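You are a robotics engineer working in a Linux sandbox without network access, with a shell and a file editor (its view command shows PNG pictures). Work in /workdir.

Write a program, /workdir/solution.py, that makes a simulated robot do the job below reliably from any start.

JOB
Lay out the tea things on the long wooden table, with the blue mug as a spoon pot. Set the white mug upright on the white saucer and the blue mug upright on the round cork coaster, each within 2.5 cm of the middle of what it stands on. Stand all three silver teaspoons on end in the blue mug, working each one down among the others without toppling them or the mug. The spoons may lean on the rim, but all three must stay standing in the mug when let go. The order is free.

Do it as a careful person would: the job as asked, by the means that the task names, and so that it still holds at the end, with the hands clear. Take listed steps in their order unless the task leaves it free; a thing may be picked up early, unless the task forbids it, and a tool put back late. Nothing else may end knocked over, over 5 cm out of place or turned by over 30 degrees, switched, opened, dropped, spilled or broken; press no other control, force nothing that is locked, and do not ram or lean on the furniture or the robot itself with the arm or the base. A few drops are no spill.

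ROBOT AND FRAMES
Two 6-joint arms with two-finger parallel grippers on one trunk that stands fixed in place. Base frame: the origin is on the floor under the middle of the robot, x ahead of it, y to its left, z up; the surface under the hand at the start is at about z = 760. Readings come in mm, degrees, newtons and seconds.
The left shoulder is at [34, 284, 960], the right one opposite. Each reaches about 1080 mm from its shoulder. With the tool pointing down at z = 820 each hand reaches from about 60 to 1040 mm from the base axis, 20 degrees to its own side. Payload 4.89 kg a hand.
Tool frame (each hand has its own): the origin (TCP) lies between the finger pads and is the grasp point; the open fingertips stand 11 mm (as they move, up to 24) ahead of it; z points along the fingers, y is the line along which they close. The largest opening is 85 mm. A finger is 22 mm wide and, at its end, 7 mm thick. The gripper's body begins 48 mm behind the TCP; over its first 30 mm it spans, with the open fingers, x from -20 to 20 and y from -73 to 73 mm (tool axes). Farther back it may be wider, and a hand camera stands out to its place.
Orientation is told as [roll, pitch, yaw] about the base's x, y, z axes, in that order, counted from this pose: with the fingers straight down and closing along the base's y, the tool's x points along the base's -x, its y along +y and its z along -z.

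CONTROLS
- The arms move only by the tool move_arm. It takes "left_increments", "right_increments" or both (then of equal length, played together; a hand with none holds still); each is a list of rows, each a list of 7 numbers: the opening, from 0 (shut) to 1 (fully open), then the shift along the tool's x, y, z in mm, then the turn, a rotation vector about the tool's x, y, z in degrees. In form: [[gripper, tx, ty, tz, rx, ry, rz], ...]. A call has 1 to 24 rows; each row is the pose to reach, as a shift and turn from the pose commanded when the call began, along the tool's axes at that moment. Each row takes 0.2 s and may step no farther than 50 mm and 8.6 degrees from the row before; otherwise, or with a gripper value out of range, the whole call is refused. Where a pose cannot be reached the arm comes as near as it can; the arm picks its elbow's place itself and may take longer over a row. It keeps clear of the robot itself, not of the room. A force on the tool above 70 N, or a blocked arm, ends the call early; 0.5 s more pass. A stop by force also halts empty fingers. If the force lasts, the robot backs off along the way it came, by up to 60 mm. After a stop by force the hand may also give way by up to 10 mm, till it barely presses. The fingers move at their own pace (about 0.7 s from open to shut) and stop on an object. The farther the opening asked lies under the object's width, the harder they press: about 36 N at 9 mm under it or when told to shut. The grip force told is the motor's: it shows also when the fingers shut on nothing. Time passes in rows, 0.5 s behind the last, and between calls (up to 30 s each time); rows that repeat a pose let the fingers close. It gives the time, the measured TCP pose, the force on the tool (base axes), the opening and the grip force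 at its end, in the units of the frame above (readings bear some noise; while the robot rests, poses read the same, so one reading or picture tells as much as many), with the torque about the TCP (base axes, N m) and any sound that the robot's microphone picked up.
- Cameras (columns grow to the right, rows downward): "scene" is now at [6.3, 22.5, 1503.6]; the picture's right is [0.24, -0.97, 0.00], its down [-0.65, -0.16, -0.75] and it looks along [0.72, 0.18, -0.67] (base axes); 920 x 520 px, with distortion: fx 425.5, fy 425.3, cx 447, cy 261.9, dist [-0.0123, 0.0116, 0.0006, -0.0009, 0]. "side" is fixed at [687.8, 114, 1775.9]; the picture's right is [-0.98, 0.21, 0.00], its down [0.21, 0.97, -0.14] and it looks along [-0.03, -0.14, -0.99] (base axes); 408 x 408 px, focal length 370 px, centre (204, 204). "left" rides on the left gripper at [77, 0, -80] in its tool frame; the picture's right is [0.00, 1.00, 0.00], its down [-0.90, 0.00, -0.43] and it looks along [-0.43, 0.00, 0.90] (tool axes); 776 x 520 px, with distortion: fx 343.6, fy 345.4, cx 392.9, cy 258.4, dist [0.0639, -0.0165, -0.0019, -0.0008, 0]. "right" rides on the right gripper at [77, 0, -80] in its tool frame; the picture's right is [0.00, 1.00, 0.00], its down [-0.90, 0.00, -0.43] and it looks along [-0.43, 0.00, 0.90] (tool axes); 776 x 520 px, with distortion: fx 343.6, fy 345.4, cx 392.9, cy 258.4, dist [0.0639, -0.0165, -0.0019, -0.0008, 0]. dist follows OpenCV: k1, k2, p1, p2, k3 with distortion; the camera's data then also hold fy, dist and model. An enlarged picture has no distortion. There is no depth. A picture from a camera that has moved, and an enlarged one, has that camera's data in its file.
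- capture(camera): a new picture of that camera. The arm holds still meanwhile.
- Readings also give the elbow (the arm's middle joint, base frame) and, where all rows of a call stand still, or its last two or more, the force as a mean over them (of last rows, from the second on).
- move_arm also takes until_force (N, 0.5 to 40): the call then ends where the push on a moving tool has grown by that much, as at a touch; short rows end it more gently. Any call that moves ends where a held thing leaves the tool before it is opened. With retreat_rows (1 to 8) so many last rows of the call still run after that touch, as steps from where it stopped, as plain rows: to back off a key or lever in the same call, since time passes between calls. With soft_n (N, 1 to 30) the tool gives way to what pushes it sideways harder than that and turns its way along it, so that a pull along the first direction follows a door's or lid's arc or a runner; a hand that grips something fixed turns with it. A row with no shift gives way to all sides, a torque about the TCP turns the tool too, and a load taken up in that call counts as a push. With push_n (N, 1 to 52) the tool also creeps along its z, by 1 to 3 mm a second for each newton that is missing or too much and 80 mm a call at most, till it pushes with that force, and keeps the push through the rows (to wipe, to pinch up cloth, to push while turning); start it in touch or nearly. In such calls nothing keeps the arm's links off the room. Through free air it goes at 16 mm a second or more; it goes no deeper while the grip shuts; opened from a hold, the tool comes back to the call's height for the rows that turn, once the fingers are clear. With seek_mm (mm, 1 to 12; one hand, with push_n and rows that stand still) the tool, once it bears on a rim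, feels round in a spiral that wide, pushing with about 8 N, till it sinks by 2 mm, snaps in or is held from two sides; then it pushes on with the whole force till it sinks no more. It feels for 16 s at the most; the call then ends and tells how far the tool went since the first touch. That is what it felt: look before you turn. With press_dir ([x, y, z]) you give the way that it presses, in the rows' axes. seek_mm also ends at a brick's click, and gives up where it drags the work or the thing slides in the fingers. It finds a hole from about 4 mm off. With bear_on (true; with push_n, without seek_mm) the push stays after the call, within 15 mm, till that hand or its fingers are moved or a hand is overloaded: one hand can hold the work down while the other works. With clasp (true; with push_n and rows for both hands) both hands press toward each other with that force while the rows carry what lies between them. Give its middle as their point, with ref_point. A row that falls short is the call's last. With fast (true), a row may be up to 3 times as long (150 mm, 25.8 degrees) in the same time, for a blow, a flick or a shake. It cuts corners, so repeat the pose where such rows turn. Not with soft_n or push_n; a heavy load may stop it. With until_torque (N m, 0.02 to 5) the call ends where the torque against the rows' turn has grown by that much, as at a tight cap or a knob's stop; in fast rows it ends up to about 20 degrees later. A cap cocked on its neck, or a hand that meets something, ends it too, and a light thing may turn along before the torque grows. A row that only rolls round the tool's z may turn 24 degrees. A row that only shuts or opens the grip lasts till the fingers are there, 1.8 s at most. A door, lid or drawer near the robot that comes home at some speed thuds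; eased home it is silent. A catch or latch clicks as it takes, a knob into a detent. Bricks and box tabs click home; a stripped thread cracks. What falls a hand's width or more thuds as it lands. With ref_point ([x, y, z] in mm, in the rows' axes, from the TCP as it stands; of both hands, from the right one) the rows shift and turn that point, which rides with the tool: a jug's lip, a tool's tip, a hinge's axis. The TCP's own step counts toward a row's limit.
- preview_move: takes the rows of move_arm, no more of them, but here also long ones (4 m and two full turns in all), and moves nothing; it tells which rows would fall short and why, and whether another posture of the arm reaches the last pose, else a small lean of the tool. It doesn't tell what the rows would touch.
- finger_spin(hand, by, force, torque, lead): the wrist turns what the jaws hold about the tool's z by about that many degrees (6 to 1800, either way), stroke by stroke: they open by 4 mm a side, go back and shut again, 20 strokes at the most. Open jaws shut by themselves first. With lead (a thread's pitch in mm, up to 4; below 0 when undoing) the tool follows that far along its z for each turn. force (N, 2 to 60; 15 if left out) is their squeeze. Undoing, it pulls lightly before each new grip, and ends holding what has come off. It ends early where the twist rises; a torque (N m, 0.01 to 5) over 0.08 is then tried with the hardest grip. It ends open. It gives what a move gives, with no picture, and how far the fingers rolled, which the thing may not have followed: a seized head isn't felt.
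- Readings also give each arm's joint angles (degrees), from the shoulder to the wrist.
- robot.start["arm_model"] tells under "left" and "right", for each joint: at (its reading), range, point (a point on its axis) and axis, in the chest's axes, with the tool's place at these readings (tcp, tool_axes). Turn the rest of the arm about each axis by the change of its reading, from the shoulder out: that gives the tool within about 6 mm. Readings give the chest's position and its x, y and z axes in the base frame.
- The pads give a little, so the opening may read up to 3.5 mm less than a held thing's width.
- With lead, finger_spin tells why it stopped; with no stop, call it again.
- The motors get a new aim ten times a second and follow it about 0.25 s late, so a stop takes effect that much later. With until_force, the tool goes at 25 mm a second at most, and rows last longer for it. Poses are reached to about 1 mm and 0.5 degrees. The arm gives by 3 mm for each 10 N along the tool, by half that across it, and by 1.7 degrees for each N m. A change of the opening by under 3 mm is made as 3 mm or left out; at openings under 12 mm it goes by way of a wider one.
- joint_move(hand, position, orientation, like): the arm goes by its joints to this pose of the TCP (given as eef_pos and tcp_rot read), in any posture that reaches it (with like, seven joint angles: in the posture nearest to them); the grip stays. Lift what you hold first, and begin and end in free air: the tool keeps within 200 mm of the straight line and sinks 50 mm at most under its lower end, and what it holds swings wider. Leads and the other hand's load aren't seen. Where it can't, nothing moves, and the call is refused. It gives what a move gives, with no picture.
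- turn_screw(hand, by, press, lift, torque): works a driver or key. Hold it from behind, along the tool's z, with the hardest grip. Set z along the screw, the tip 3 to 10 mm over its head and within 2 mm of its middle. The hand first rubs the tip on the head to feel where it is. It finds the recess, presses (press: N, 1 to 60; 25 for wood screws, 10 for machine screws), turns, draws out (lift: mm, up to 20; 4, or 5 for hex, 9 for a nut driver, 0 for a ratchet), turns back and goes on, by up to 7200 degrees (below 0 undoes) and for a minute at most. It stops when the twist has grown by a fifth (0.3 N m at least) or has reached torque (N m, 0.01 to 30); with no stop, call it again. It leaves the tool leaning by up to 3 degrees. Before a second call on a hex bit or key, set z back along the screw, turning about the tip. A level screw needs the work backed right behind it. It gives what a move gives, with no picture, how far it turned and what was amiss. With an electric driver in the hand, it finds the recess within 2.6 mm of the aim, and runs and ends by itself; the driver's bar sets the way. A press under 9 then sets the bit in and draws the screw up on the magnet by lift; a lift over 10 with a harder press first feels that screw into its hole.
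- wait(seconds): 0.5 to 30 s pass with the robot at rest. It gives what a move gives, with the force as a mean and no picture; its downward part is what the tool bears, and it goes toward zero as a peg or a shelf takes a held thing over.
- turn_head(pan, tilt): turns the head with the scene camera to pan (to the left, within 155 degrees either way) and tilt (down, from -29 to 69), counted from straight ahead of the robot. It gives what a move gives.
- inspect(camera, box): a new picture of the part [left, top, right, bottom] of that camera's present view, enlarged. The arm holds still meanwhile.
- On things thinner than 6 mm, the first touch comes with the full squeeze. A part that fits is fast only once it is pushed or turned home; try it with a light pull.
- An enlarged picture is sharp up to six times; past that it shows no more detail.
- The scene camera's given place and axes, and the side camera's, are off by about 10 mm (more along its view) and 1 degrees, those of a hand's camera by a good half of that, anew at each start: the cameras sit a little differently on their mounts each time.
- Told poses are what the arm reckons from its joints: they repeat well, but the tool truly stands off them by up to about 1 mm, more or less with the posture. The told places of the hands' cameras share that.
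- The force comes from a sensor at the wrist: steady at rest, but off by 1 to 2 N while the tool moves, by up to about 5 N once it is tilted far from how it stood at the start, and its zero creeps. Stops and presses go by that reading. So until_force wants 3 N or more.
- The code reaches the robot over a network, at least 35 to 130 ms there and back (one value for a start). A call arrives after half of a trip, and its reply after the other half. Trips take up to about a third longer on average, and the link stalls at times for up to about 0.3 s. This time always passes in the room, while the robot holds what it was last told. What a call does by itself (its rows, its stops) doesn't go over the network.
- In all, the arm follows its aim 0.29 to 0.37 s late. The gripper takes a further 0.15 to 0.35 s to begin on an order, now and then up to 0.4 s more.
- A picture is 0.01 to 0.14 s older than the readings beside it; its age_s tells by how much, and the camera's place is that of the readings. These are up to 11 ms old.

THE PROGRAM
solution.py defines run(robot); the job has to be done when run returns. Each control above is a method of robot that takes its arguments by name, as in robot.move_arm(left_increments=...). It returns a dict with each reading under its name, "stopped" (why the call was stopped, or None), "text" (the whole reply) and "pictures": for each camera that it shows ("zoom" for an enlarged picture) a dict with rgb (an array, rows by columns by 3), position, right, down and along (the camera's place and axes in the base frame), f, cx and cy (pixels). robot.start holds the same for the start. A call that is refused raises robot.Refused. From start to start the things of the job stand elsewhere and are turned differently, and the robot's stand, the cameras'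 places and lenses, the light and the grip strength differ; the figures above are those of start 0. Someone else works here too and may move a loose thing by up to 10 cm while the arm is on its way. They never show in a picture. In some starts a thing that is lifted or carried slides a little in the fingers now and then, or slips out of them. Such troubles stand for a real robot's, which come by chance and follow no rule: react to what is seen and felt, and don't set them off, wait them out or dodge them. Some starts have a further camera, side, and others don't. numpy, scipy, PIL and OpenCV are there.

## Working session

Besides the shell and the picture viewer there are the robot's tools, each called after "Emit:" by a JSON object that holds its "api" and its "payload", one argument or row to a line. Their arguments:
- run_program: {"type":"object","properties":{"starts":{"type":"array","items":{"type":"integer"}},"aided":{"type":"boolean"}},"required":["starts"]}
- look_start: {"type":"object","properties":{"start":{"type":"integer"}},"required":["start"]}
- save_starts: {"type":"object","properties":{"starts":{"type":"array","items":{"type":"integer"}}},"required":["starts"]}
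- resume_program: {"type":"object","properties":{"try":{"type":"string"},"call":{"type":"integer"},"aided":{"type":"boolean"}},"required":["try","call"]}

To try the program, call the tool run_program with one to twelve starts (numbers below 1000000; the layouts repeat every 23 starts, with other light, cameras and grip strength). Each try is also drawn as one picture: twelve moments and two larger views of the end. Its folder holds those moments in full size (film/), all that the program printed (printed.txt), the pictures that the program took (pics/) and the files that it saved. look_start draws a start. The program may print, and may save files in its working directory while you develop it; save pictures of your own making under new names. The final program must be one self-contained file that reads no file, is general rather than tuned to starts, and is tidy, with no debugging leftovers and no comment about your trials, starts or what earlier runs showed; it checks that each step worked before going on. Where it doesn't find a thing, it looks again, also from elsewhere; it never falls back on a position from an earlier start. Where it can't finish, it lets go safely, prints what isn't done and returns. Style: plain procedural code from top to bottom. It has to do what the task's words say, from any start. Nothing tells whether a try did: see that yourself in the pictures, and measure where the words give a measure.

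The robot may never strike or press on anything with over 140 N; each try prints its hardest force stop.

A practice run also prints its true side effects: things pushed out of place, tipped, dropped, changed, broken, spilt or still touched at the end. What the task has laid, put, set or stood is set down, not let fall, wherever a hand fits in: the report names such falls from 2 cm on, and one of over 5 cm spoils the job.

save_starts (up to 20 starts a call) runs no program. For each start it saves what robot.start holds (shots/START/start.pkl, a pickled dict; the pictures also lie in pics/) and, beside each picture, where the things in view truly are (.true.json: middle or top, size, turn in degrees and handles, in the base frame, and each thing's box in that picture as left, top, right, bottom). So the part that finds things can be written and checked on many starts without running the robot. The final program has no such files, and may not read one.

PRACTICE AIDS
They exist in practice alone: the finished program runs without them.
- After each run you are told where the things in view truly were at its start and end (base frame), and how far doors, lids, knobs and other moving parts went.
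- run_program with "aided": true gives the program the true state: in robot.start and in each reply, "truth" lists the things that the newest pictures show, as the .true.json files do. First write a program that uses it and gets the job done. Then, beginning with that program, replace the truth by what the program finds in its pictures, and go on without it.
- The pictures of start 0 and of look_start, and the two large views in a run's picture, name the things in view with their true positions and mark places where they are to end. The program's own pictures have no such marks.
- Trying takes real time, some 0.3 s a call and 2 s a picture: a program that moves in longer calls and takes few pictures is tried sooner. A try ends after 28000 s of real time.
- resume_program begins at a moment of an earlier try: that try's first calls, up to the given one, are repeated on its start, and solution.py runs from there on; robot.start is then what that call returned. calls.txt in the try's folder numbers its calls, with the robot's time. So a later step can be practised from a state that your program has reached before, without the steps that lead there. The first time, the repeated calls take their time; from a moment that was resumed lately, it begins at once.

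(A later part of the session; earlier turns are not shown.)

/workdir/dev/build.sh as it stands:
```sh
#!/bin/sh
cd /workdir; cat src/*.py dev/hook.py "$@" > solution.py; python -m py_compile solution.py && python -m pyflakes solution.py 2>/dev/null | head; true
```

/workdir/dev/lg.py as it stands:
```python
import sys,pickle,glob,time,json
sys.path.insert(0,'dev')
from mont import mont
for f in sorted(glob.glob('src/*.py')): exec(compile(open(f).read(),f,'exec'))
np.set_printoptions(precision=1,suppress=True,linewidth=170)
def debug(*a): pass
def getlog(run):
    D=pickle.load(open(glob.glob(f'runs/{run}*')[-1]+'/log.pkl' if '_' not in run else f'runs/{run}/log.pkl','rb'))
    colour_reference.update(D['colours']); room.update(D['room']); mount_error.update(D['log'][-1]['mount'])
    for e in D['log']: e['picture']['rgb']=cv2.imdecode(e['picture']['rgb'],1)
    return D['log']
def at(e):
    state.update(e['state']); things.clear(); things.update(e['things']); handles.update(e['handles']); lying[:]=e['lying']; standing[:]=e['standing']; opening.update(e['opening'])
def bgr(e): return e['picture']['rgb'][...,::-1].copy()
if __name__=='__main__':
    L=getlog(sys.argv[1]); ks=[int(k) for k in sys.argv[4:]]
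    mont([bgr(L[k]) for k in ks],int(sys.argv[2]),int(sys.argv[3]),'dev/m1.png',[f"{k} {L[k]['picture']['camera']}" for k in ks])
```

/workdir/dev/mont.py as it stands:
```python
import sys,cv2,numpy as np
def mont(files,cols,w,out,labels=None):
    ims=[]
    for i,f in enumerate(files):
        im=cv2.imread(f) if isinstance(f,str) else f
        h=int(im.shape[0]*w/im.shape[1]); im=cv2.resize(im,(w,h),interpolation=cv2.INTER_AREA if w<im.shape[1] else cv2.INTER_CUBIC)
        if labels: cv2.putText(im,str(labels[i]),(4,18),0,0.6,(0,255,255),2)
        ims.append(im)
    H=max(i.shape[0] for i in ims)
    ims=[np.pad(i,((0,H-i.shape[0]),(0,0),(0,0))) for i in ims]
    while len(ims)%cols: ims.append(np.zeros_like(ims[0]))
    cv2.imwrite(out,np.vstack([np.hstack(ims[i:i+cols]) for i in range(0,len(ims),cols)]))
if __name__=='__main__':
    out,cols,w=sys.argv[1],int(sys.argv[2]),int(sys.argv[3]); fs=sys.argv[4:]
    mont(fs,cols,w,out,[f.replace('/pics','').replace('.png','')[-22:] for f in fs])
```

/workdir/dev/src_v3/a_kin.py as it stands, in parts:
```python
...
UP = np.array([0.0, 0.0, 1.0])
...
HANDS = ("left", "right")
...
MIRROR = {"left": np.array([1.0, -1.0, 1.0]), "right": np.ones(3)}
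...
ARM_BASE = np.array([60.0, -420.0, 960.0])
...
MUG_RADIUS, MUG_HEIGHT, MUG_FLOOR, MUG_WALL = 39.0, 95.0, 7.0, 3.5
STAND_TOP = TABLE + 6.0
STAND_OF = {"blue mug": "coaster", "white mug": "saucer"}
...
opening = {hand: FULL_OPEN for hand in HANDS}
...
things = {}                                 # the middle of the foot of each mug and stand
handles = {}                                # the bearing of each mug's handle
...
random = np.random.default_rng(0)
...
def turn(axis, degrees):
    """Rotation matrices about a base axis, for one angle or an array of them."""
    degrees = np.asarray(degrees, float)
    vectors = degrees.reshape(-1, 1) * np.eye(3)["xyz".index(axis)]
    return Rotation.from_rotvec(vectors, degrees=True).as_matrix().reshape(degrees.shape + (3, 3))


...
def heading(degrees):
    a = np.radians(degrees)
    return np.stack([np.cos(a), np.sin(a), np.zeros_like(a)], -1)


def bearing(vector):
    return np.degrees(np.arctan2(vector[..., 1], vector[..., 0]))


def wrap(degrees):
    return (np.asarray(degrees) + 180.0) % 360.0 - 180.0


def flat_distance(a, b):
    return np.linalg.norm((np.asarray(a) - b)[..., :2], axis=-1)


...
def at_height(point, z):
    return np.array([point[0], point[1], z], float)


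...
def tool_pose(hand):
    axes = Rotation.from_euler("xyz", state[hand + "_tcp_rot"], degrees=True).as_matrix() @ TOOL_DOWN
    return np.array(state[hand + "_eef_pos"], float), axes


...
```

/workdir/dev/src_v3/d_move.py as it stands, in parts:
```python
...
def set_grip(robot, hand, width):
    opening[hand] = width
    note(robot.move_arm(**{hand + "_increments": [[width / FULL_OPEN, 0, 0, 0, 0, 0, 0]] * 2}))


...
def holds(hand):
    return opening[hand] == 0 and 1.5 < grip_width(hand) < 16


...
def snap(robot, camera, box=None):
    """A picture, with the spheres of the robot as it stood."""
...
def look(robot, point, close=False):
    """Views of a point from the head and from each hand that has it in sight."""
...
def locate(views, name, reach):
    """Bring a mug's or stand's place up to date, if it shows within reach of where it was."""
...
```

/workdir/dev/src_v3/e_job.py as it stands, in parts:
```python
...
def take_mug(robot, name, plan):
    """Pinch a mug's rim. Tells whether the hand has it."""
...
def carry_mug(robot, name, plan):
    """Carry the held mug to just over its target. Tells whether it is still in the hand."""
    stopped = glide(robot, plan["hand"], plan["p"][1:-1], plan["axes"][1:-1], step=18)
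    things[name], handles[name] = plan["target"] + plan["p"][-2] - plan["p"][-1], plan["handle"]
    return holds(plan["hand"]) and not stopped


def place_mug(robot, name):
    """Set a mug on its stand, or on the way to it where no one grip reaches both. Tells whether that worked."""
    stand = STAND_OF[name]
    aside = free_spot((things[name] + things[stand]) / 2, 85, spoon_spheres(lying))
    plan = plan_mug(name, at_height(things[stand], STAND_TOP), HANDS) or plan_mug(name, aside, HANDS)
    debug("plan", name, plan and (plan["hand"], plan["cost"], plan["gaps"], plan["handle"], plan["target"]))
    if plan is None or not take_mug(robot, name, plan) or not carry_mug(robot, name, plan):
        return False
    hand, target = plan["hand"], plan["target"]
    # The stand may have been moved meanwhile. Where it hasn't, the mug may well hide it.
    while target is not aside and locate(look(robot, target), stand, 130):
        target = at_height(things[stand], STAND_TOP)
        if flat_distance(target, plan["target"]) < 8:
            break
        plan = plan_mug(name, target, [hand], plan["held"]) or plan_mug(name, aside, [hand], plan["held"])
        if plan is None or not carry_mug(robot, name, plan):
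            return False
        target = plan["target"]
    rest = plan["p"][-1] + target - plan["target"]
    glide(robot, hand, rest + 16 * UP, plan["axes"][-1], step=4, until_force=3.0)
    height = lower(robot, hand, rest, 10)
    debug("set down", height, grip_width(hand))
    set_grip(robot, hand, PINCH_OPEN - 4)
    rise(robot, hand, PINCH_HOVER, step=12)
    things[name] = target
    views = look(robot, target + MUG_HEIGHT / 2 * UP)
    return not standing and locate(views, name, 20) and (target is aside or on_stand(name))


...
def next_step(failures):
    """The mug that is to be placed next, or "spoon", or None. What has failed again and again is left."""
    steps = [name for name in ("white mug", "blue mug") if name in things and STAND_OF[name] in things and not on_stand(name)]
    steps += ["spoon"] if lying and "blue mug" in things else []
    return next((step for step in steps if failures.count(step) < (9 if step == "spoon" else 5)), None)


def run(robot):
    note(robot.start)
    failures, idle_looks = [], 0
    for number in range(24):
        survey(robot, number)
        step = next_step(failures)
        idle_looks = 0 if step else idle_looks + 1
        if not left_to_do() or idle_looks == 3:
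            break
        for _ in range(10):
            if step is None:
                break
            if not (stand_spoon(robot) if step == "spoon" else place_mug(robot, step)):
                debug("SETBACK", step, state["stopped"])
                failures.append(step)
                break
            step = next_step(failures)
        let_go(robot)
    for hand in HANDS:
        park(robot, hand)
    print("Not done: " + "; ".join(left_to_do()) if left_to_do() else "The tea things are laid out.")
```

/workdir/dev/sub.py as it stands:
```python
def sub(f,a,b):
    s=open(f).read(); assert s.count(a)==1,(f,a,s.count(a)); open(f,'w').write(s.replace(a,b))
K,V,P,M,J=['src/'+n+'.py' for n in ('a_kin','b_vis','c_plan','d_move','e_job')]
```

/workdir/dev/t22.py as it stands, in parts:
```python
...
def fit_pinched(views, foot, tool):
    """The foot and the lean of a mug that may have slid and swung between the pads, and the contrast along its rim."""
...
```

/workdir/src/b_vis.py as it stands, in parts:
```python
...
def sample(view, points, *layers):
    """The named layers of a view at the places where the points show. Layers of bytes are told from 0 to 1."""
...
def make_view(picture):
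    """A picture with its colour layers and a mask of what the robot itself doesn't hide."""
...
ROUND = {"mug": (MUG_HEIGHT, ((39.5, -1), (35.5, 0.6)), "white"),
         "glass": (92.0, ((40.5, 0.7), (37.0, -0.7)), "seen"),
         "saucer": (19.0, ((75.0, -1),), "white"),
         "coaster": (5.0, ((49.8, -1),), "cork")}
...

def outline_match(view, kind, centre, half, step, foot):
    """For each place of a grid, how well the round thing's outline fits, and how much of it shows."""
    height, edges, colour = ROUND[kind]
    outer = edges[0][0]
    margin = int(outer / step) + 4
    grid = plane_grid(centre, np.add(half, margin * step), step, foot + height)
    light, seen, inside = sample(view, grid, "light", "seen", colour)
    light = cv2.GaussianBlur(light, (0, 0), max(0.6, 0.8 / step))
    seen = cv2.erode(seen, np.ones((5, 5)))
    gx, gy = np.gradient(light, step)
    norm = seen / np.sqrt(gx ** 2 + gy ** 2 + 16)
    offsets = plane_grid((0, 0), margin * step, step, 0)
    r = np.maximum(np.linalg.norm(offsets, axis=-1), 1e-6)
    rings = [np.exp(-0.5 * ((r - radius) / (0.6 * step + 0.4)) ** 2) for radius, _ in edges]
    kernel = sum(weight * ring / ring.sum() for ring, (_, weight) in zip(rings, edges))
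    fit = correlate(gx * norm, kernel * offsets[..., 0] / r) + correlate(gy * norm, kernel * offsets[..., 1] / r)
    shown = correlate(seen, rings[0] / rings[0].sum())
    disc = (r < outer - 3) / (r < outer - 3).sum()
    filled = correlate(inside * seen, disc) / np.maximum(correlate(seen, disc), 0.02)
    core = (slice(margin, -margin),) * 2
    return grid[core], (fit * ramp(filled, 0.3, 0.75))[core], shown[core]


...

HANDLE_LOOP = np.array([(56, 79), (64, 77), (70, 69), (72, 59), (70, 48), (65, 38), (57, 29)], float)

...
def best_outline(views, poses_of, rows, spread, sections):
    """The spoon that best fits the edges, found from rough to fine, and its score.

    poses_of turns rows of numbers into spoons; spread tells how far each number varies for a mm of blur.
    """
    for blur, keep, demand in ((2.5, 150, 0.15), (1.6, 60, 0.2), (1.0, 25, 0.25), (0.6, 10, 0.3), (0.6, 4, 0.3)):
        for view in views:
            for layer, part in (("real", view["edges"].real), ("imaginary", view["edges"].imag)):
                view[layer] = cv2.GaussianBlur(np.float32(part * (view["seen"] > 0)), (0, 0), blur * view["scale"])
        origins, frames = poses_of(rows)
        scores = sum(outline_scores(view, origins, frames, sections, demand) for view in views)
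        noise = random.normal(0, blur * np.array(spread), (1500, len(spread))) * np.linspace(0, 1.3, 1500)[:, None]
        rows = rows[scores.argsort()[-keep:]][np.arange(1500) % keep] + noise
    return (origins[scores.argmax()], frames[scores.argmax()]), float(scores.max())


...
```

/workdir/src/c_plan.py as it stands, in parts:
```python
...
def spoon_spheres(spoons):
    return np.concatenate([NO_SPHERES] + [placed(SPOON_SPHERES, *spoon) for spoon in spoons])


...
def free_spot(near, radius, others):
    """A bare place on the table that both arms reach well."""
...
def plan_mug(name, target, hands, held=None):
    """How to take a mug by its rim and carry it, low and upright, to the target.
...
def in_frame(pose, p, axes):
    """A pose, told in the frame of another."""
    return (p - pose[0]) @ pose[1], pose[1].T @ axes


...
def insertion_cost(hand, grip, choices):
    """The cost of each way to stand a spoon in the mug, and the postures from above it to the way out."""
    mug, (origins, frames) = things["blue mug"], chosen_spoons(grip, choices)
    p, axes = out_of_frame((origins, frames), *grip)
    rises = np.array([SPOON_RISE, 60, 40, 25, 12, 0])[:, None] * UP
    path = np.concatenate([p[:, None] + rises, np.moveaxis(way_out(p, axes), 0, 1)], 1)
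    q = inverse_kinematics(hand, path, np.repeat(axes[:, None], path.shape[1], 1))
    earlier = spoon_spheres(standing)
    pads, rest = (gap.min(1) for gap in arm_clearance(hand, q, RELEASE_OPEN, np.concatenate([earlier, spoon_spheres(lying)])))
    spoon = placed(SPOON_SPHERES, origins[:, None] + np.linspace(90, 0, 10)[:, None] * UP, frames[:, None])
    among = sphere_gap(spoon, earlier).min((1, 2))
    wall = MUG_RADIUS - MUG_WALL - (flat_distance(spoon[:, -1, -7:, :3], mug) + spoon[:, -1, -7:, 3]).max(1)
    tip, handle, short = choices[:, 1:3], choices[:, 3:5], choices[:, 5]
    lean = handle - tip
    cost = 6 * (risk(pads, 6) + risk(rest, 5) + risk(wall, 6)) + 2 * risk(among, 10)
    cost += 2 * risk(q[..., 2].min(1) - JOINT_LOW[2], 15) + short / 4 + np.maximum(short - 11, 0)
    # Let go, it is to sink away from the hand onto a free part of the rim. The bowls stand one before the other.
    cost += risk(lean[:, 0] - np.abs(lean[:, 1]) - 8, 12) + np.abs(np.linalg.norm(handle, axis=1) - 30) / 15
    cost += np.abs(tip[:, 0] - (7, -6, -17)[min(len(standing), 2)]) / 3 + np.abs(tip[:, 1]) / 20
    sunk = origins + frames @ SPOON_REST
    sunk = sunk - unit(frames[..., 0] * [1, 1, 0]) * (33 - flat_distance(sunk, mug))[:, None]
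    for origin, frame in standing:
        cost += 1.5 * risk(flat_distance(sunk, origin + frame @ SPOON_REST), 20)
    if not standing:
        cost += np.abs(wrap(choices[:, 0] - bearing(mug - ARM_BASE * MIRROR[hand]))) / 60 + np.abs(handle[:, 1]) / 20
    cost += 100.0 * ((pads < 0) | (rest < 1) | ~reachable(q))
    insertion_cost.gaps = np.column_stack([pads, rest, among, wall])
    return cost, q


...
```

```bash
cd /workdir; python - <<'EOF'
exec(open('dev/sub.py').read())
sub(V,'''HANDLE_LOOP = np.array(''','''def fit_pinched(view, foot, tool):
    """The foot and the lean of a mug that may have slid and swung between the pads, and the contrast along its rim."""
    pivot, rim = tool[0] + 12 * tool[1][:, 2], heading(np.arange(0, 360, 6))
    rows = random.uniform([-14, -8, -25], [14, 24, 25], (3000, 3))
    for blur in (2.0, 1.4, 1.0, 0.8):
        leans = Rotation.from_rotvec(rows[:, 2:] * tool[1][:, 1], degrees=True).as_matrix()
        feet = pivot + leans @ (foot - pivot) + rows[:, :2] @ tool[1][:, ::2].T
        scores = 0.0
        for radius, weight in ROUND["mug"][1]:
            rings = (feet[:, None] + (r * rim + MUG_HEIGHT * UP) @ np.swapaxes(leans, 1, 2) for r in (radius - blur, radius + blur))
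            (inner, seen_in), (outer, seen_out) = (sample(view, ring, "light", "seen") for ring in rings)
            scores = scores + weight * (np.tanh((outer - inner) / 20) * seen_in * seen_out).mean(1)
        rows = scattered(rows, scores, 20, np.full(3, 0.6 * blur))
    return feet[scores.argmax()], leans[scores.argmax()], float(scores.max())


HANDLE_LOOP = np.array(''')
sub(V,'''def outline_match(''','''def scattered(rows, scores, keep, spread):
    """New rows of numbers to try, scattered round the best ones."""
    noise = random.normal(0, spread, (1500, len(spread))) * np.linspace(0, 1.3, 1500)[:, None]
    return rows[scores.argsort()[-keep:]][np.arange(1500) % keep] + noise


def outline_match(''')
sub(V,'''        noise = random.normal(0, blur * np.array(spread), (1500, len(spread))) * np.linspace(0, 1.3, 1500)[:, None]
        rows = rows[scores.argsort()[-keep:]][np.arange(1500) % keep] + noise
''','''        rows = scattered(rows, scores, keep, blur * np.array(spread))
''')
sub(P,'''    if not standing:
        cost += np.abs(wrap(choices[:, 0] - bearing(mug - ARM_BASE * MIRROR[hand]))) / 60 + np.abs(handle[:, 1]) / 20
''','''    # A wrist that reaches round to the other arm's side hides the mug from the cameras.
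    across = wrap(bearing(mug - ARM_BASE * MIRROR[hand]) - choices[:, 0]) * MIRROR[hand][1]
    cost += np.maximum(across - 15, 0) / 20
    if not standing:
        cost += np.abs(across + 20) / 40 + np.abs(handle[:, 1]) / 20
''')
s=open(J).read()
a=s.index('def place_mug'); b=s.index('    rest = plan["p"][-1] + target')
s=s[:a]+'''def check_pinch(robot, name, plan):
    """The tool's pose in the frame of the held mug: the planned one, unless the mug is seen to have slid."""
    tool = tool_pose(plan["hand"])
    foot, lean, contrast = fit_pinched(make_view(snap(robot, plan["hand"])), things[name], tool)
    debug("hangs", foot - things[name], float(np.degrees(np.arccos(lean[2, 2]))), contrast)
    if contrast < 0.6 or (np.linalg.norm(foot - things[name]) < 9 and lean[2, 2] > np.cos(np.radians(5))):
        return plan["held"]
    things[name] = foot
    return in_frame((foot, lean @ turn("z", handles[name])), *tool)


def place_mug(robot, name):
    """Set a mug on its stand, or on the way to it where no one grip reaches both. Tells whether that worked."""
    stand = STAND_OF[name]
    aside = free_spot((things[name] + things[stand]) / 2, 85, spoon_spheres(lying))
    plan = plan_mug(name, at_height(things[stand], STAND_TOP), HANDS) or plan_mug(name, aside, HANDS)
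    debug("plan", name, plan and (plan["hand"], plan["cost"], plan["gaps"], plan["handle"], plan["target"]))
    if plan is None or not take_mug(robot, name, plan) or not carry_mug(robot, name, plan):
        return False
    hand, target = plan["hand"], plan["target"]
    for _ in range(4):
        held = check_pinch(robot, name, plan)
        # The stand may have been moved meanwhile. Where it hasn't, the mug may well hide it.
        if target is not aside and locate(look(robot, target), stand, 130):
            target = at_height(things[stand], STAND_TOP)
        if held is plan["held"] and flat_distance(target, plan["target"]) < 8:
            break
        plan = plan_mug(name, target, [hand], held) or plan_mug(name, aside, [hand], held)
        debug("again", plan and (plan["cost"], plan["gaps"], plan["handle"], plan["target"]))
        if plan is None or not carry_mug(robot, name, plan):
            return False
        target = plan["target"]
'''+s[b:]
s=s.replace('(9 if step == "spoon" else 5)','(16 if step == "spoon" else 5)').replace('for number in range(24):','for number in range(30):')
open(J,'w').write(s)
EOF
cat > dev/t24.py <<'EOF'
import sys,re
__name__='x'; exec(open('dev/lg.py').read())
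for run_ in sys.argv[1:]:
    L=getlog(run_); D=open(f'runs/{run_}/debug.txt').read().splitlines()
    for n,l in enumerate(D):
        if 'set down' not in l: continue
        k=int(re.search(r'p(\d+)\]',l).group(1)); ks=[j for j in range(k-3,k) if L[j]['state']['clock']==L[k-1]['state']['clock']]
        at(L[k-1]); hand=[h for h in HANDS if opening[h]==0][0]
        name=[m for m in STAND_OF if things[m][2]>770][0]
        j=[j for j in ks if L[j]['picture']['camera']==hand][0]
        f,le,s=fit_pinched(make_view(L[j]['picture']),things[name],tool_pose(hand))
        print(f"{run_[-3:]}{name[0]} sd{l.split()[-2]} {np.linalg.norm(f-things[name]):.1f}mm {np.degrees(np.arccos(le[2,2])):.1f}deg s{s:.2f}",end=' | ')
    print()
EOF
python dev/t24.py $(ls runs | grep 014_) 012_start18; cat dev/t7.py
```

```text
100w sd2.21 8.9mm 1.0deg s0.65 | 100b sd1.21 1.7mm 0.1deg s0.64 | 
101w sd2.71 4.2mm 0.7deg s0.67 | 101b sd2.91 4.5mm 2.7deg s0.70 | 
102w sd2.27 5.2mm 1.3deg s0.64 | 102b sd6.21 5.9mm 1.8deg s0.70 | 
103w sd0.98 4.7mm 1.1deg s0.58 | 103b sd0.75 13.0mm 4.8deg s0.56 | 
104w sd1.91 5.5mm 1.2deg s0.67 | 104b sd0.74 4.8mm 1.6deg s0.55 | 
105w sd1.01 2.6mm 0.9deg s0.64 | 105b sd0.02 5.9mm 2.6deg s0.59 | 
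106w sd4.40 7.5mm 0.2deg s0.67 | 106b sd0.31 3.2mm 0.6deg s0.52 | 
107w sd1.50 3.8mm 0.2deg s0.67 | 107b sd0.81 9.7mm 3.7deg s0.60 | 
108w sd1.11 1.9mm 0.6deg s0.64 | 108b sd-0.49 12.9mm 5.4deg s0.68 | 
109w sd1.67 1.8mm 0.1deg s0.62 | 109b sd0.61 8.4mm 3.0deg s0.56 | 
110w sd1.51 5.9mm 1.4deg s0.64 | 110b sd18.73 28.1mm 12.5deg s0.77 | 110b sd1.70 3.1mm 0.0deg s0.65 | 
111w sd0.57 3.4mm 1.2deg s0.61 | 111b sd0.47 2.5mm 1.1deg s0.65 | 
t18w sd1.11 7.0mm 2.0deg s0.64 | t18b sd9.03 13.7mm 6.9deg s0.66 | 
exec(open('dev/off.py').read())
R=pickle.load(open('dev/rooms.pkl','rb'))
def setup(s):
    T=truth_of(s); sa=T['saucer'][0]
    r,s0=min(R.values(),key=lambda e:flat_distance(e[1],sa))
    d=np.rint((sa-s0)[:2]/CELL).astype(int)
    room.update({k:np.roll(v,d,(0,1)) for k,v in r.items() if k!='ends'}); room['ends']=(r['ends'][0]+(sa-s0)[1],r['ends'][1])
    things.clear(); things.update({n:T[n][0] for n in T if n!='spoons'}); handles.update({n:T[n][1] for n in STAND_OF})
    lying[:]=[(p,turn('z',y)) for p,y in T['spoons']]; standing[:]=[]
    return T
f=lambda a:' '.join(f'{x:.0f}' for x in a)
if __name__=='__main__':
  for s in map(int,sys.argv[1:]) if len(sys.argv)>1 else range(23):
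    t0=time.time(); T=setup(s); print(s,'coaster',f(things['coaster'][:2]),len(lying))
    for n in ('white mug','blue mug'):
        tg=at_height(things[STAND_OF[n]],STAND_TOP); P=plan_mug(n,tg,HANDS)
        if P is None: print('   NONE',n)
        else:
            print(f"   {n[:5]} {P['hand'][0]} c{P['cost']:.1f} gaps {f(P['gaps'])} tilt {np.degrees(np.arccos(-P['axes'][0][2,2])):.0f} lift {P['p'][5,2]-P['p'][0,2]:.0f} h {P['handle']:.0f}",end=';'); handles[n]=P['handle']
        things[n]=tg
    print()
    shifts=0
    while lying:
        P=plan_spoon()
        if P is None:
            print('\n   NO SPOON',[(f(p[:2]),round(bearing(a[:,0]))) for p,a in lying],end=' '); S=plan_shift(lying[0]); shifts+=1
            if S is None or shifts>3: print('NO SHIFT'); break
            print('shift',S['hand'],round(S['cost'],1),f(S['gaps']),f(S['target'])); lying[0]=resting(S['target'],S['yaw'],face_down(lying[0])); continue
        I=P['insertion']; print(f"   {P['hand'][0]}{int(P['grip'][1][0,0]>0)} c{P['cost']:.1f} {f(I['gaps'])}",end=';')
        lying[:]=[o for o in lying if o is not P['spoon']]
        mug=things['blue mug']; o,a=I['spoon']; tip=at_height(o+a@SPOON_TIP,mug[2]+7); d=unit((o+a@SPOON_REST-tip)*[1,1,0]); tip=tip-3*d
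        t=np.linspace(0,70,71)[:,None]; r=tip+t*d; r=r[flat_distance(r,mug)<33][-1]
        standing.append(leaning_spoon(tip,at_height(r,mug[2]+95),a[:,2]))
    print(' t',round(time.time()-t0))
```

```bash
cd /workdir; python - <<'EOF'
exec(open('dev/sub.py').read())
sub(V,'''    rows = random.uniform([-14, -8, -25], [14, 24, 25], (3000, 3))
    for blur in (2.0, 1.4, 1.0, 0.8):
        leans = Rotation.from_rotvec(rows[:, 2:] * tool[1][:, 1], degrees=True).as_matrix()
        feet = pivot + leans @ (foot - pivot) + rows[:, :2] @ tool[1][:, ::2].T
        scores = 0.0
''','''    rows = random.uniform([-14, -2, -8, -25], [14, 2, 24, 25], (5000, 4))
    for blur in (2.0, 1.4, 1.0, 0.8):
        leans = Rotation.from_rotvec(rows[:, 3:] * tool[1][:, 1], degrees=True).as_matrix()
        feet = pivot + leans @ (foot - pivot) + rows[:, :3] @ tool[1].T
        scores = -0.002 * np.linalg.norm(feet - foot, axis=1)
''')
sub(V,'np.full(3, 0.6 * blur)','np.full(4, 0.6 * blur)')
EOF
python dev/t24.py $(ls runs | grep 014_) 012_start18
```

```text
100w sd2.21 11.5mm 2.4deg s0.64 | 100b sd1.21 4.5mm 0.9deg s0.65 | 
101w sd2.71 10.9mm 4.1deg s0.69 | 101b sd2.91 4.1mm 2.4deg s0.68 | 
102w sd2.27 4.8mm 1.0deg s0.63 | 102b sd6.21 8.1mm 0.3deg s0.70 | 
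103w sd0.98 4.5mm 0.8deg s0.57 | 103b sd0.75 13.0mm 4.6deg s0.54 | 
104w sd1.91 8.0mm 2.0deg s0.68 | 104b sd0.74 5.9mm 1.5deg s0.55 | 
105w sd1.01 2.8mm 0.2deg s0.65 | 105b sd0.02 3.0mm 1.4deg s0.58 | 
106w sd4.40 7.6mm 0.1deg s0.66 | 106b sd0.31 2.1mm 0.1deg s0.51 | 
107w sd1.50 7.7mm 1.1deg s0.69 | 107b sd0.81 8.8mm 3.3deg s0.58 | 
108w sd1.11 1.7mm 0.5deg s0.64 | 108b sd-0.49 8.4mm 2.8deg s0.68 | 
109w sd1.67 3.0mm 0.4deg s0.61 | 109b sd0.61 12.7mm 3.9deg s0.54 | 
110w sd1.51 6.1mm 1.4deg s0.64 | 110b sd18.73 31.8mm 13.6deg s0.73 | 110b sd1.70 8.3mm 1.7deg s0.65 | 
111w sd0.57 1.5mm 0.1deg s0.61 | 111b sd0.47 1.7mm 0.7deg s0.64 | 
t18w sd1.11 7.2mm 2.0deg s0.69 | t18b sd9.03 15.8mm 7.5deg s0.66 | 
```

```bash
cd /workdir; python - <<'EOF'
exec(open('dev/sub.py').read())
sub(V,'''    rows = random.uniform([-14, -2, -8, -25], [14, 2, 24, 25], (5000, 4))
    for blur in (2.0, 1.4, 1.0, 0.8):
        leans = Rotation.from_rotvec(rows[:, 3:] * tool[1][:, 1], degrees=True).as_matrix()
        feet = pivot + leans @ (foot - pivot) + rows[:, :3] @ tool[1].T
        scores = -0.002 * np.linalg.norm(feet - foot, axis=1)
''','''    rows = random.uniform([-14, -8, -25], [14, 24, 25], (3000, 3))
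    for blur in (2.0, 1.4, 1.0, 0.8):
        leans = Rotation.from_rotvec(rows[:, 2:] * tool[1][:, 1], degrees=True).as_matrix()
        feet = pivot + leans @ (foot - pivot) + rows[:, :2] @ tool[1][:, ::2].T
        scores = -0.003 * np.linalg.norm(feet - foot, axis=1)
''')
sub(V,'np.full(4, 0.6 * blur)','np.full(3, 0.6 * blur)')
sub(J,'''    if contrast < 0.6 or (np.linalg.norm(foot - things[name]) < 9 and lean[2, 2] > np.cos(np.radians(5))):''',
'''    if contrast < 0.35 or (flat_distance(foot, things[name]) < 13 and lean[2, 2] > np.cos(np.radians(6.5))):''')
EOF
python dev/t24.py $(ls runs | grep 014_) 012_start18; cat dev/off.py | head -20; python dev/t7.py | cut -c1-230
```

```text
100w sd2.21 8.7mm 1.0deg s0.63 | 100b sd1.21 1.7mm 0.1deg s0.63 | 
101w sd2.71 4.2mm 0.7deg s0.66 | 101b sd2.91 4.3mm 2.6deg s0.68 | 
102w sd2.27 4.4mm 0.8deg s0.62 | 102b sd6.21 6.0mm 1.8deg s0.68 | 
103w sd0.98 4.1mm 0.6deg s0.56 | 103b sd0.75 11.1mm 3.6deg s0.53 | 
104w sd1.91 4.9mm 0.5deg s0.66 | 104b sd0.74 4.4mm 1.4deg s0.54 | 
105w sd1.01 0.7mm 0.3deg s0.63 | 105b sd0.02 5.7mm 2.4deg s0.57 | 
106w sd4.40 7.4mm 0.1deg s0.65 | 106b sd0.31 2.6mm 0.5deg s0.51 | 
107w sd1.50 3.7mm 0.1deg s0.65 | 107b sd0.81 9.3mm 3.6deg s0.57 | 
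108w sd1.11 1.5mm 0.3deg s0.64 | 108b sd-0.49 11.7mm 4.6deg s0.64 | 
109w sd1.67 1.8mm 0.0deg s0.61 | 109b sd0.61 7.9mm 2.7deg s0.54 | 
110w sd1.51 5.3mm 0.6deg s0.63 | 110b sd18.73 28.1mm 12.4deg s0.69 | 110b sd1.70 2.5mm 0.5deg s0.64 | 
111w sd0.57 2.2mm 0.3deg s0.60 | 111b sd0.47 2.2mm 0.7deg s0.64 | 
t18w sd1.11 6.0mm 1.4deg s0.62 | t18b sd9.03 13.8mm 7.0deg s0.62 | 
import sys,pickle,glob,time,json
sys.path.insert(0,'dev')
from mont import mont
for f in sorted(glob.glob('src/*.py')): exec(compile(open(f).read(),f,'exec'))
def truth_of(s):
    seen={}
    for f in glob.glob(f'shots/{s%23}/pics/*.true.json')+glob.glob(f'shots/{s%23+23}/pics/*.true.json'):
        for t in json.load(open(f))['things']: seen[(t['name'],tuple(t.get('centre',t.get('top'))))]=t
    T={'spoons':[]}
    for (n,c),t in seen.items():
        c=np.array(c)
        if n=='mug' and 'centre' in t: T['blue mug' if t['yaw'] in (110,-70) else 'white mug']=(at_height(c-18.5*heading(t['yaw']),760),t['yaw'])
        if n in('saucer','coaster') and 'top' in t: T[n]=(at_height(c,760),0)
        if n=='teaspoon': T['spoons'].append((at_height(c,760),t['yaw']))
    return T
def load(s,run='006'):
    P=pickle.load(open(f'runs/{run}_start{s}/pics.pkl','rb'))
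    for c in mount_error:
        mount_error[c]=np.zeros(6); learn_colours(c,[p for p in P.values() if p['camera']==c])
    V={}
0 coaster 907 -6 3
   white r c1.6 gaps 11 9 52 23 tilt 6 lift 45 h -117;   blue  r c3.3 gaps 11 9 41 20 tilt 10 lift 28 h 21;
   l0 c4.0 5 8 994 13 -52 7 -3 29 0 11;   l1 c5.5 6 6 2 14 -31 -7 7 17 7 9;   l1 c6.2 7 6 1 12 -10 -19 0 17 5 9; t 8
1 coaster 883 -52 3
   white r c1.6 gaps 11 10 53 20 tilt 0 lift 42 h -114;   blue  r c3.2 gaps 11 9 35 37 tilt 9 lift 45 h 70;
   l1 c3.9 4 9 994 13 -50 7 3 30 2 11;   l1 c5.5 7 6 2 12 -66 -6 -10 17 -9 10;   l0 c6.1 7 5 3 11 -82 -20 -1 15 -7 9; t 9
2 coaster 920 -8 3
   white r c1.9 gaps 12 10 49 16 tilt 1 lift 42 h -120;   blue  r c5.7 gaps 11 5 27 20 tilt 17 lift 28 h -146;
   l0 c5.0 4 6 994 16 -44 4 2 27 -1 10;   l0 c6.2 8 6 2 11 -66 -9 -11 16 -7 9;   l0 c6.7 6 6 2 11 -79 -21 -1 19 -6 9; t 8
3 coaster 864 48 3
   white l c1.8 gaps 12 10 52 20 tilt 4 lift 42 h -112;   blue  r c3.7 gaps 11 9 30 20 tilt 10 lift 28 h 142;
   l1 c4.9 4 5 994 10 -55 7 7 30 6 11;   l1 c5.2 5 6 5 7 -10 -6 15 18 10 9;   l0 c6.0 8 5 2 14 10 -17 -0 16 3 8; t 9
4 coaster 872 105 3
   white r c1.5 gaps 12 10 53 20 tilt 1 lift 32 h -113;   blue  r c5.8 gaps 10 5 28 37 tilt 18 lift 45 h 157;
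   l1 c4.2 4 6 994 13 -52 7 -2 30 -1 10;   l1 c5.5 6 5 4 8 2 -6 15 19 7 8;   l1 c6.2 6 5 2 8 -25 -17 -11 15 -6 9; t 7
5 coaster 940 -4 3
   white r c1.8 gaps 12 10 52 20 tilt 2 lift 45 h -140;   blue  r c6.0 gaps 11 6 25 20 tilt 16 lift 28 h 161;
   l1 c3.9 5 10 994 13 -56 7 1 30 0 11;   l1 c5.5 8 4 4 12 -16 -8 10 16 7 8;   l1 c7.3 9 6 2 6 -34 -17 -14 14 -5 10; t 8
6 coaster 946 -20 3
   white r c1.7 gaps 11 10 53 18 tilt 1 lift 42 h -93;   blue  r c5.0 gaps 10 5 29 20 tilt 18 lift 28 h 86;
   l0 c3.9 5 9 994 14 -46 6 0 29 -0 11;   l1 c5.6 7 6 3 10 -72 -7 -12 17 -8 9;   l0 c6.6 7 5 2 6 -53 -18 11 10 13 11; t 8
7 coaster 850 22 3
   white r c1.6 gaps 12 10 52 20 tilt 2 lift 42 h -100;   blue  r c2.5 gaps 12 10 46 20 tilt 3 lift 28 h 8;
   l1 c4.5 5 10 994 15 -62 5 -1 28 -0 11;   l1 c6.4 7 6 1 19 -58 -9 0 16 7 10;   l1 c7.2 8 6 0 11 -64 -20 0 15 -7 11; t 8
8 coaster 347 31 3
   white l c1.8 gaps 11 10 52 20 tilt 2 lift 42 h 29;   blue  r c2.2 gaps 12 10 53 20 tilt 3 lift 28 h -18;
   l1 c5.2 5 8 994 13 -134 7 -1 29 -2 11;   r0 c5.1 6 7 4 8 186 -6 -15 20 -7 9;   r1 c5.1 5 7 3 9 148 -17 -11 18 -6 8; t 12
9 coaster 906 53 3
   white l c2.1 gaps 12 10 52 18 tilt 2 lift 42 h -80;   blue  r c4.1 gaps 11 6 40 20 tilt 16 lift 28 h 54;
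   l0 c4.4 4 9 994 11 -57 7 6 30 3 10;   l0 c5.6 7 5 2 12 -66 -7 -9 16 -7 9;   l1 c6.2 8 6 1 7 -29 -17 12 13 8 10; t 8
10 coaster 872 -111 3
   white r c1.6 gaps 11 9 51 20 tilt 6 lift 42 h -115;   blue  r c2.8 gaps 12 10 44 20 tilt 2 lift 35 h 21;
   l1 c4.3 4 6 994 13 -57 8 -0 30 2 10;   l1 c5.4 7 5 3 14 -38 -7 7 17 7 9;   l1 c6.8 8 6 1 9 -64 -19 -8 13 -8 10; t 9
11 coaster 897 -24 3
   white r c1.5 gaps 11 9 48 20 tilt 5 lift 28 h -111;   blue  r c2.8 gaps 12 9 45 20 tilt 7 lift 28 h 72;
   l1 c4.5 4 9 994 13 -38 6 4 30 2 11;   l1 c5.6 6 7 4 7 -66 -6 -15 19 -12 11;   l1 c6.1 7 6 3 6 -33 -17 13 13 11 11; t 8
12 coaster 895 123 3
   white l c1.8 gaps 12 10 53 19 tilt 1 lift 45 h -115;   blue  l c6.1 gaps 10 3 53 20 tilt 23 lift 28 h 91;
   l0 c5.5 4 5 994 12 -28 6 -2 30 -8 11;   l1 c5.9 7 6 2 10 5 -6 11 17 8 9;   l1 c6.4 6 5 2 10 -7 -18 -9 12 -5 9; t 8
13 coaster 914 -22 3
   white r c2.0 gaps 11 9 50 20 tilt 6 lift 42 h -79;   blue  r c3.6 gaps 11 9 43 20 tilt 9 lift 28 h 43;
   l1 c4.3 5 8 994 13 -36 6 2 30 2 11;   l0 c6.0 6 5 1 16 -54 -7 -4 17 -8 9;   l1 c8.4 7 5 1 9 -28 -18 9 14 8 9; t 10
14 coaster 837 230 3
   white l c1.8 gaps 12 10 52 20 tilt 2 lift 42 h -130;   blue  r c8.5 gaps 10 2 39 20 tilt 28 lift 28 h 174;
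   r1 c5.5 4 6 994 12 43 6 3 30 7 11;
   NO SPOON [('980 233', 119), ('738 222', 91)] shift left 1.4 79 -13 -1 9 0 580 70 760
   r1 c6.6 5 4 2 20 33 -10 1 19 -6 8;
   NO SPOON [('738 222', 91)] shift left 3.7 62 19 -1 5 -12 600 90 760
   l1 c7.9 6 6 1 5 2 -19 -15 18 -8 11; t 12
15 coaster 896 -12 3
   white r c1.8 gaps 12 10 53 16 tilt 1 lift 42 h -131;   blue  r c3.6 gaps 12 9 33 20 tilt 7 lift 28 h 104;
   l1 c4.7 4 7 994 12 -15 7 3 30 2 11;   l1 c5.1 6 7 4 10 -63 -6 -12 18 -8 9;   l1 c5.9 9 7 1 13 -72 -18 -2 16 -4 9; t 9
16 coaster 918 8 3
   white r c1.6 gaps 12 10 52 20 tilt 2 lift 42 h -133;   blue  r c4.0 gaps 11 8 40 20 tilt 12 lift 28 h 79;
   l1 c4.9 4 6 994 13 -8 7 -0 30 1 11;   l0 c5.1 7 5 5 8 -61 -6 -14 16 -9 9;   l1 c6.1 7 5 4 7 -46 -17 13 9 8 10; t 10
17 coaster 919 1 3
   white r c1.7 gaps 12 10 53 17 tilt 1 lift 42 h -96;   blue  r c4.5 gaps 11 8 39 37 tilt 12 lift 45 h 8;
   l1 c5.9 4 9 994 15 -36 2 4 27 2 10;   l1 c6.3 7 6 1 9 -7 -7 14 17 8 9;   l1 c6.3 9 5 3 7 -15 -17 -14 14 -6 9; t 10
18 coaster 695 191 3
   white l c2.1 gaps 12 9 45 20 tilt 7 lift 42 h -60;   blue  r c5.2 gaps 12 10 24 19 tilt 3 lift 70 h 160;
   l0 c5.2 6 6 994 15 -105 7 -1 25 0 9;   l0 c5.1 7 7 4 10 -50 -6 12 17 8 10;
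   NO SPOON [('685 337', 89)] shift left 1.0 84 1 0 12 16 500 100 760
   l1 c5.6 6 6 1 9 -13 -17 11 16 7 8; t 11
19 coaster 911 -62 3
   white r c1.8 gaps 12 9 52 15 tilt 6 lift 42 h -108;   blue  r c3.2 gaps 10 9 33 20 tilt 10 lift 28 h 95;
   l1 c4.3 5 8 994 10 -45 7 -7 30 -5 11;   l1 c5.4 7 7 4 8 -19 -6 15 18 7 10;   l0 c5.7 8 5 3 13 -1 -18 -0 15 6 8; t 9
20 coaster 928 51 3
   white r c1.7 gaps 12 9 52 20 tilt 6 lift 37 h -137;   blue  r c6.0 gaps 10 5 38 20 tilt 19 lift 28 h 52;
   l0 c4.3 4 8 994 11 -50 7 -7 30 -3 11;   l1 c5.4 6 6 2 11 -34 -6 10 18 9 9;   l1 c5.5 9 6 3 12 -8 -19 -1 15 5 10; t 8
21 coaster 896 25 3
   white r c1.9 gaps 12 10 52 20 tilt 4 lift 42 h -71;   blue  r c3.4 gaps 11 8 36 20 tilt 12 lift 28 h 25;
   l1 c4.6 4 6 994 13 -22 7 3 30 -0 11;   l1 c5.6 8 5 2 17 -15 -7 3 17 6 9;   l0 c6.1 7 6 2 7 -57 -17 -13 14 -8 10; t 8
22 coaster 950 38 3
   white r c1.8 gaps 12 10 44 20 tilt 4 lift 42 h -125;   blue  r c9.4 gaps 10 3 19 20 tilt 24 lift 28 h -168;
   l1 c4.2 5 5 994 14 -39 6 -1 28 -0 11;   l1 c5.8 5 6 4 7 -4 -6 15 18 11 10;   l1 c6.7 9 4 3 10 -6 -17 -8 10 -6 9; t 8
```

```bash
cd /workdir; cat > dev/chaos.py <<'EOF'

chaos = np.random.default_rng(int(abs(time.time() * 1000)) % 100000)
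DROPS = {"spoon": 4, "mug": 1}
plain_send = send
def send(robot, hand, positions, axes, **guards):
    import inspect
    callers = [f.function for f in inspect.stack()[1:4]]
    kind = "spoon" if callers[:2] == ["swing", "travel"] and holds(hand) else "mug" if callers[1] == "carry_mug" else None
    if kind and DROPS[kind] > 0 and chaos.random() < (0.8 if kind == "spoon" else 0.5) and len(positions) > 6:
        DROPS[kind] -= 1
        n = int(chaos.integers(2, int(len(positions) * (0.7 if kind == "spoon" else 1))))
        plain_send(robot, hand, positions[:n], axes[:n])
        debug("STOP chaos", kind, n, len(positions), tool_pose(hand)[0])
        set_grip(robot, hand, 22); set_grip(robot, hand, 0)
        return "chaos"
    return plain_send(robot, hand, positions, axes, **guards)
EOF
sh dev/build.sh dev/chaos.py
```

```text
(no output)
```

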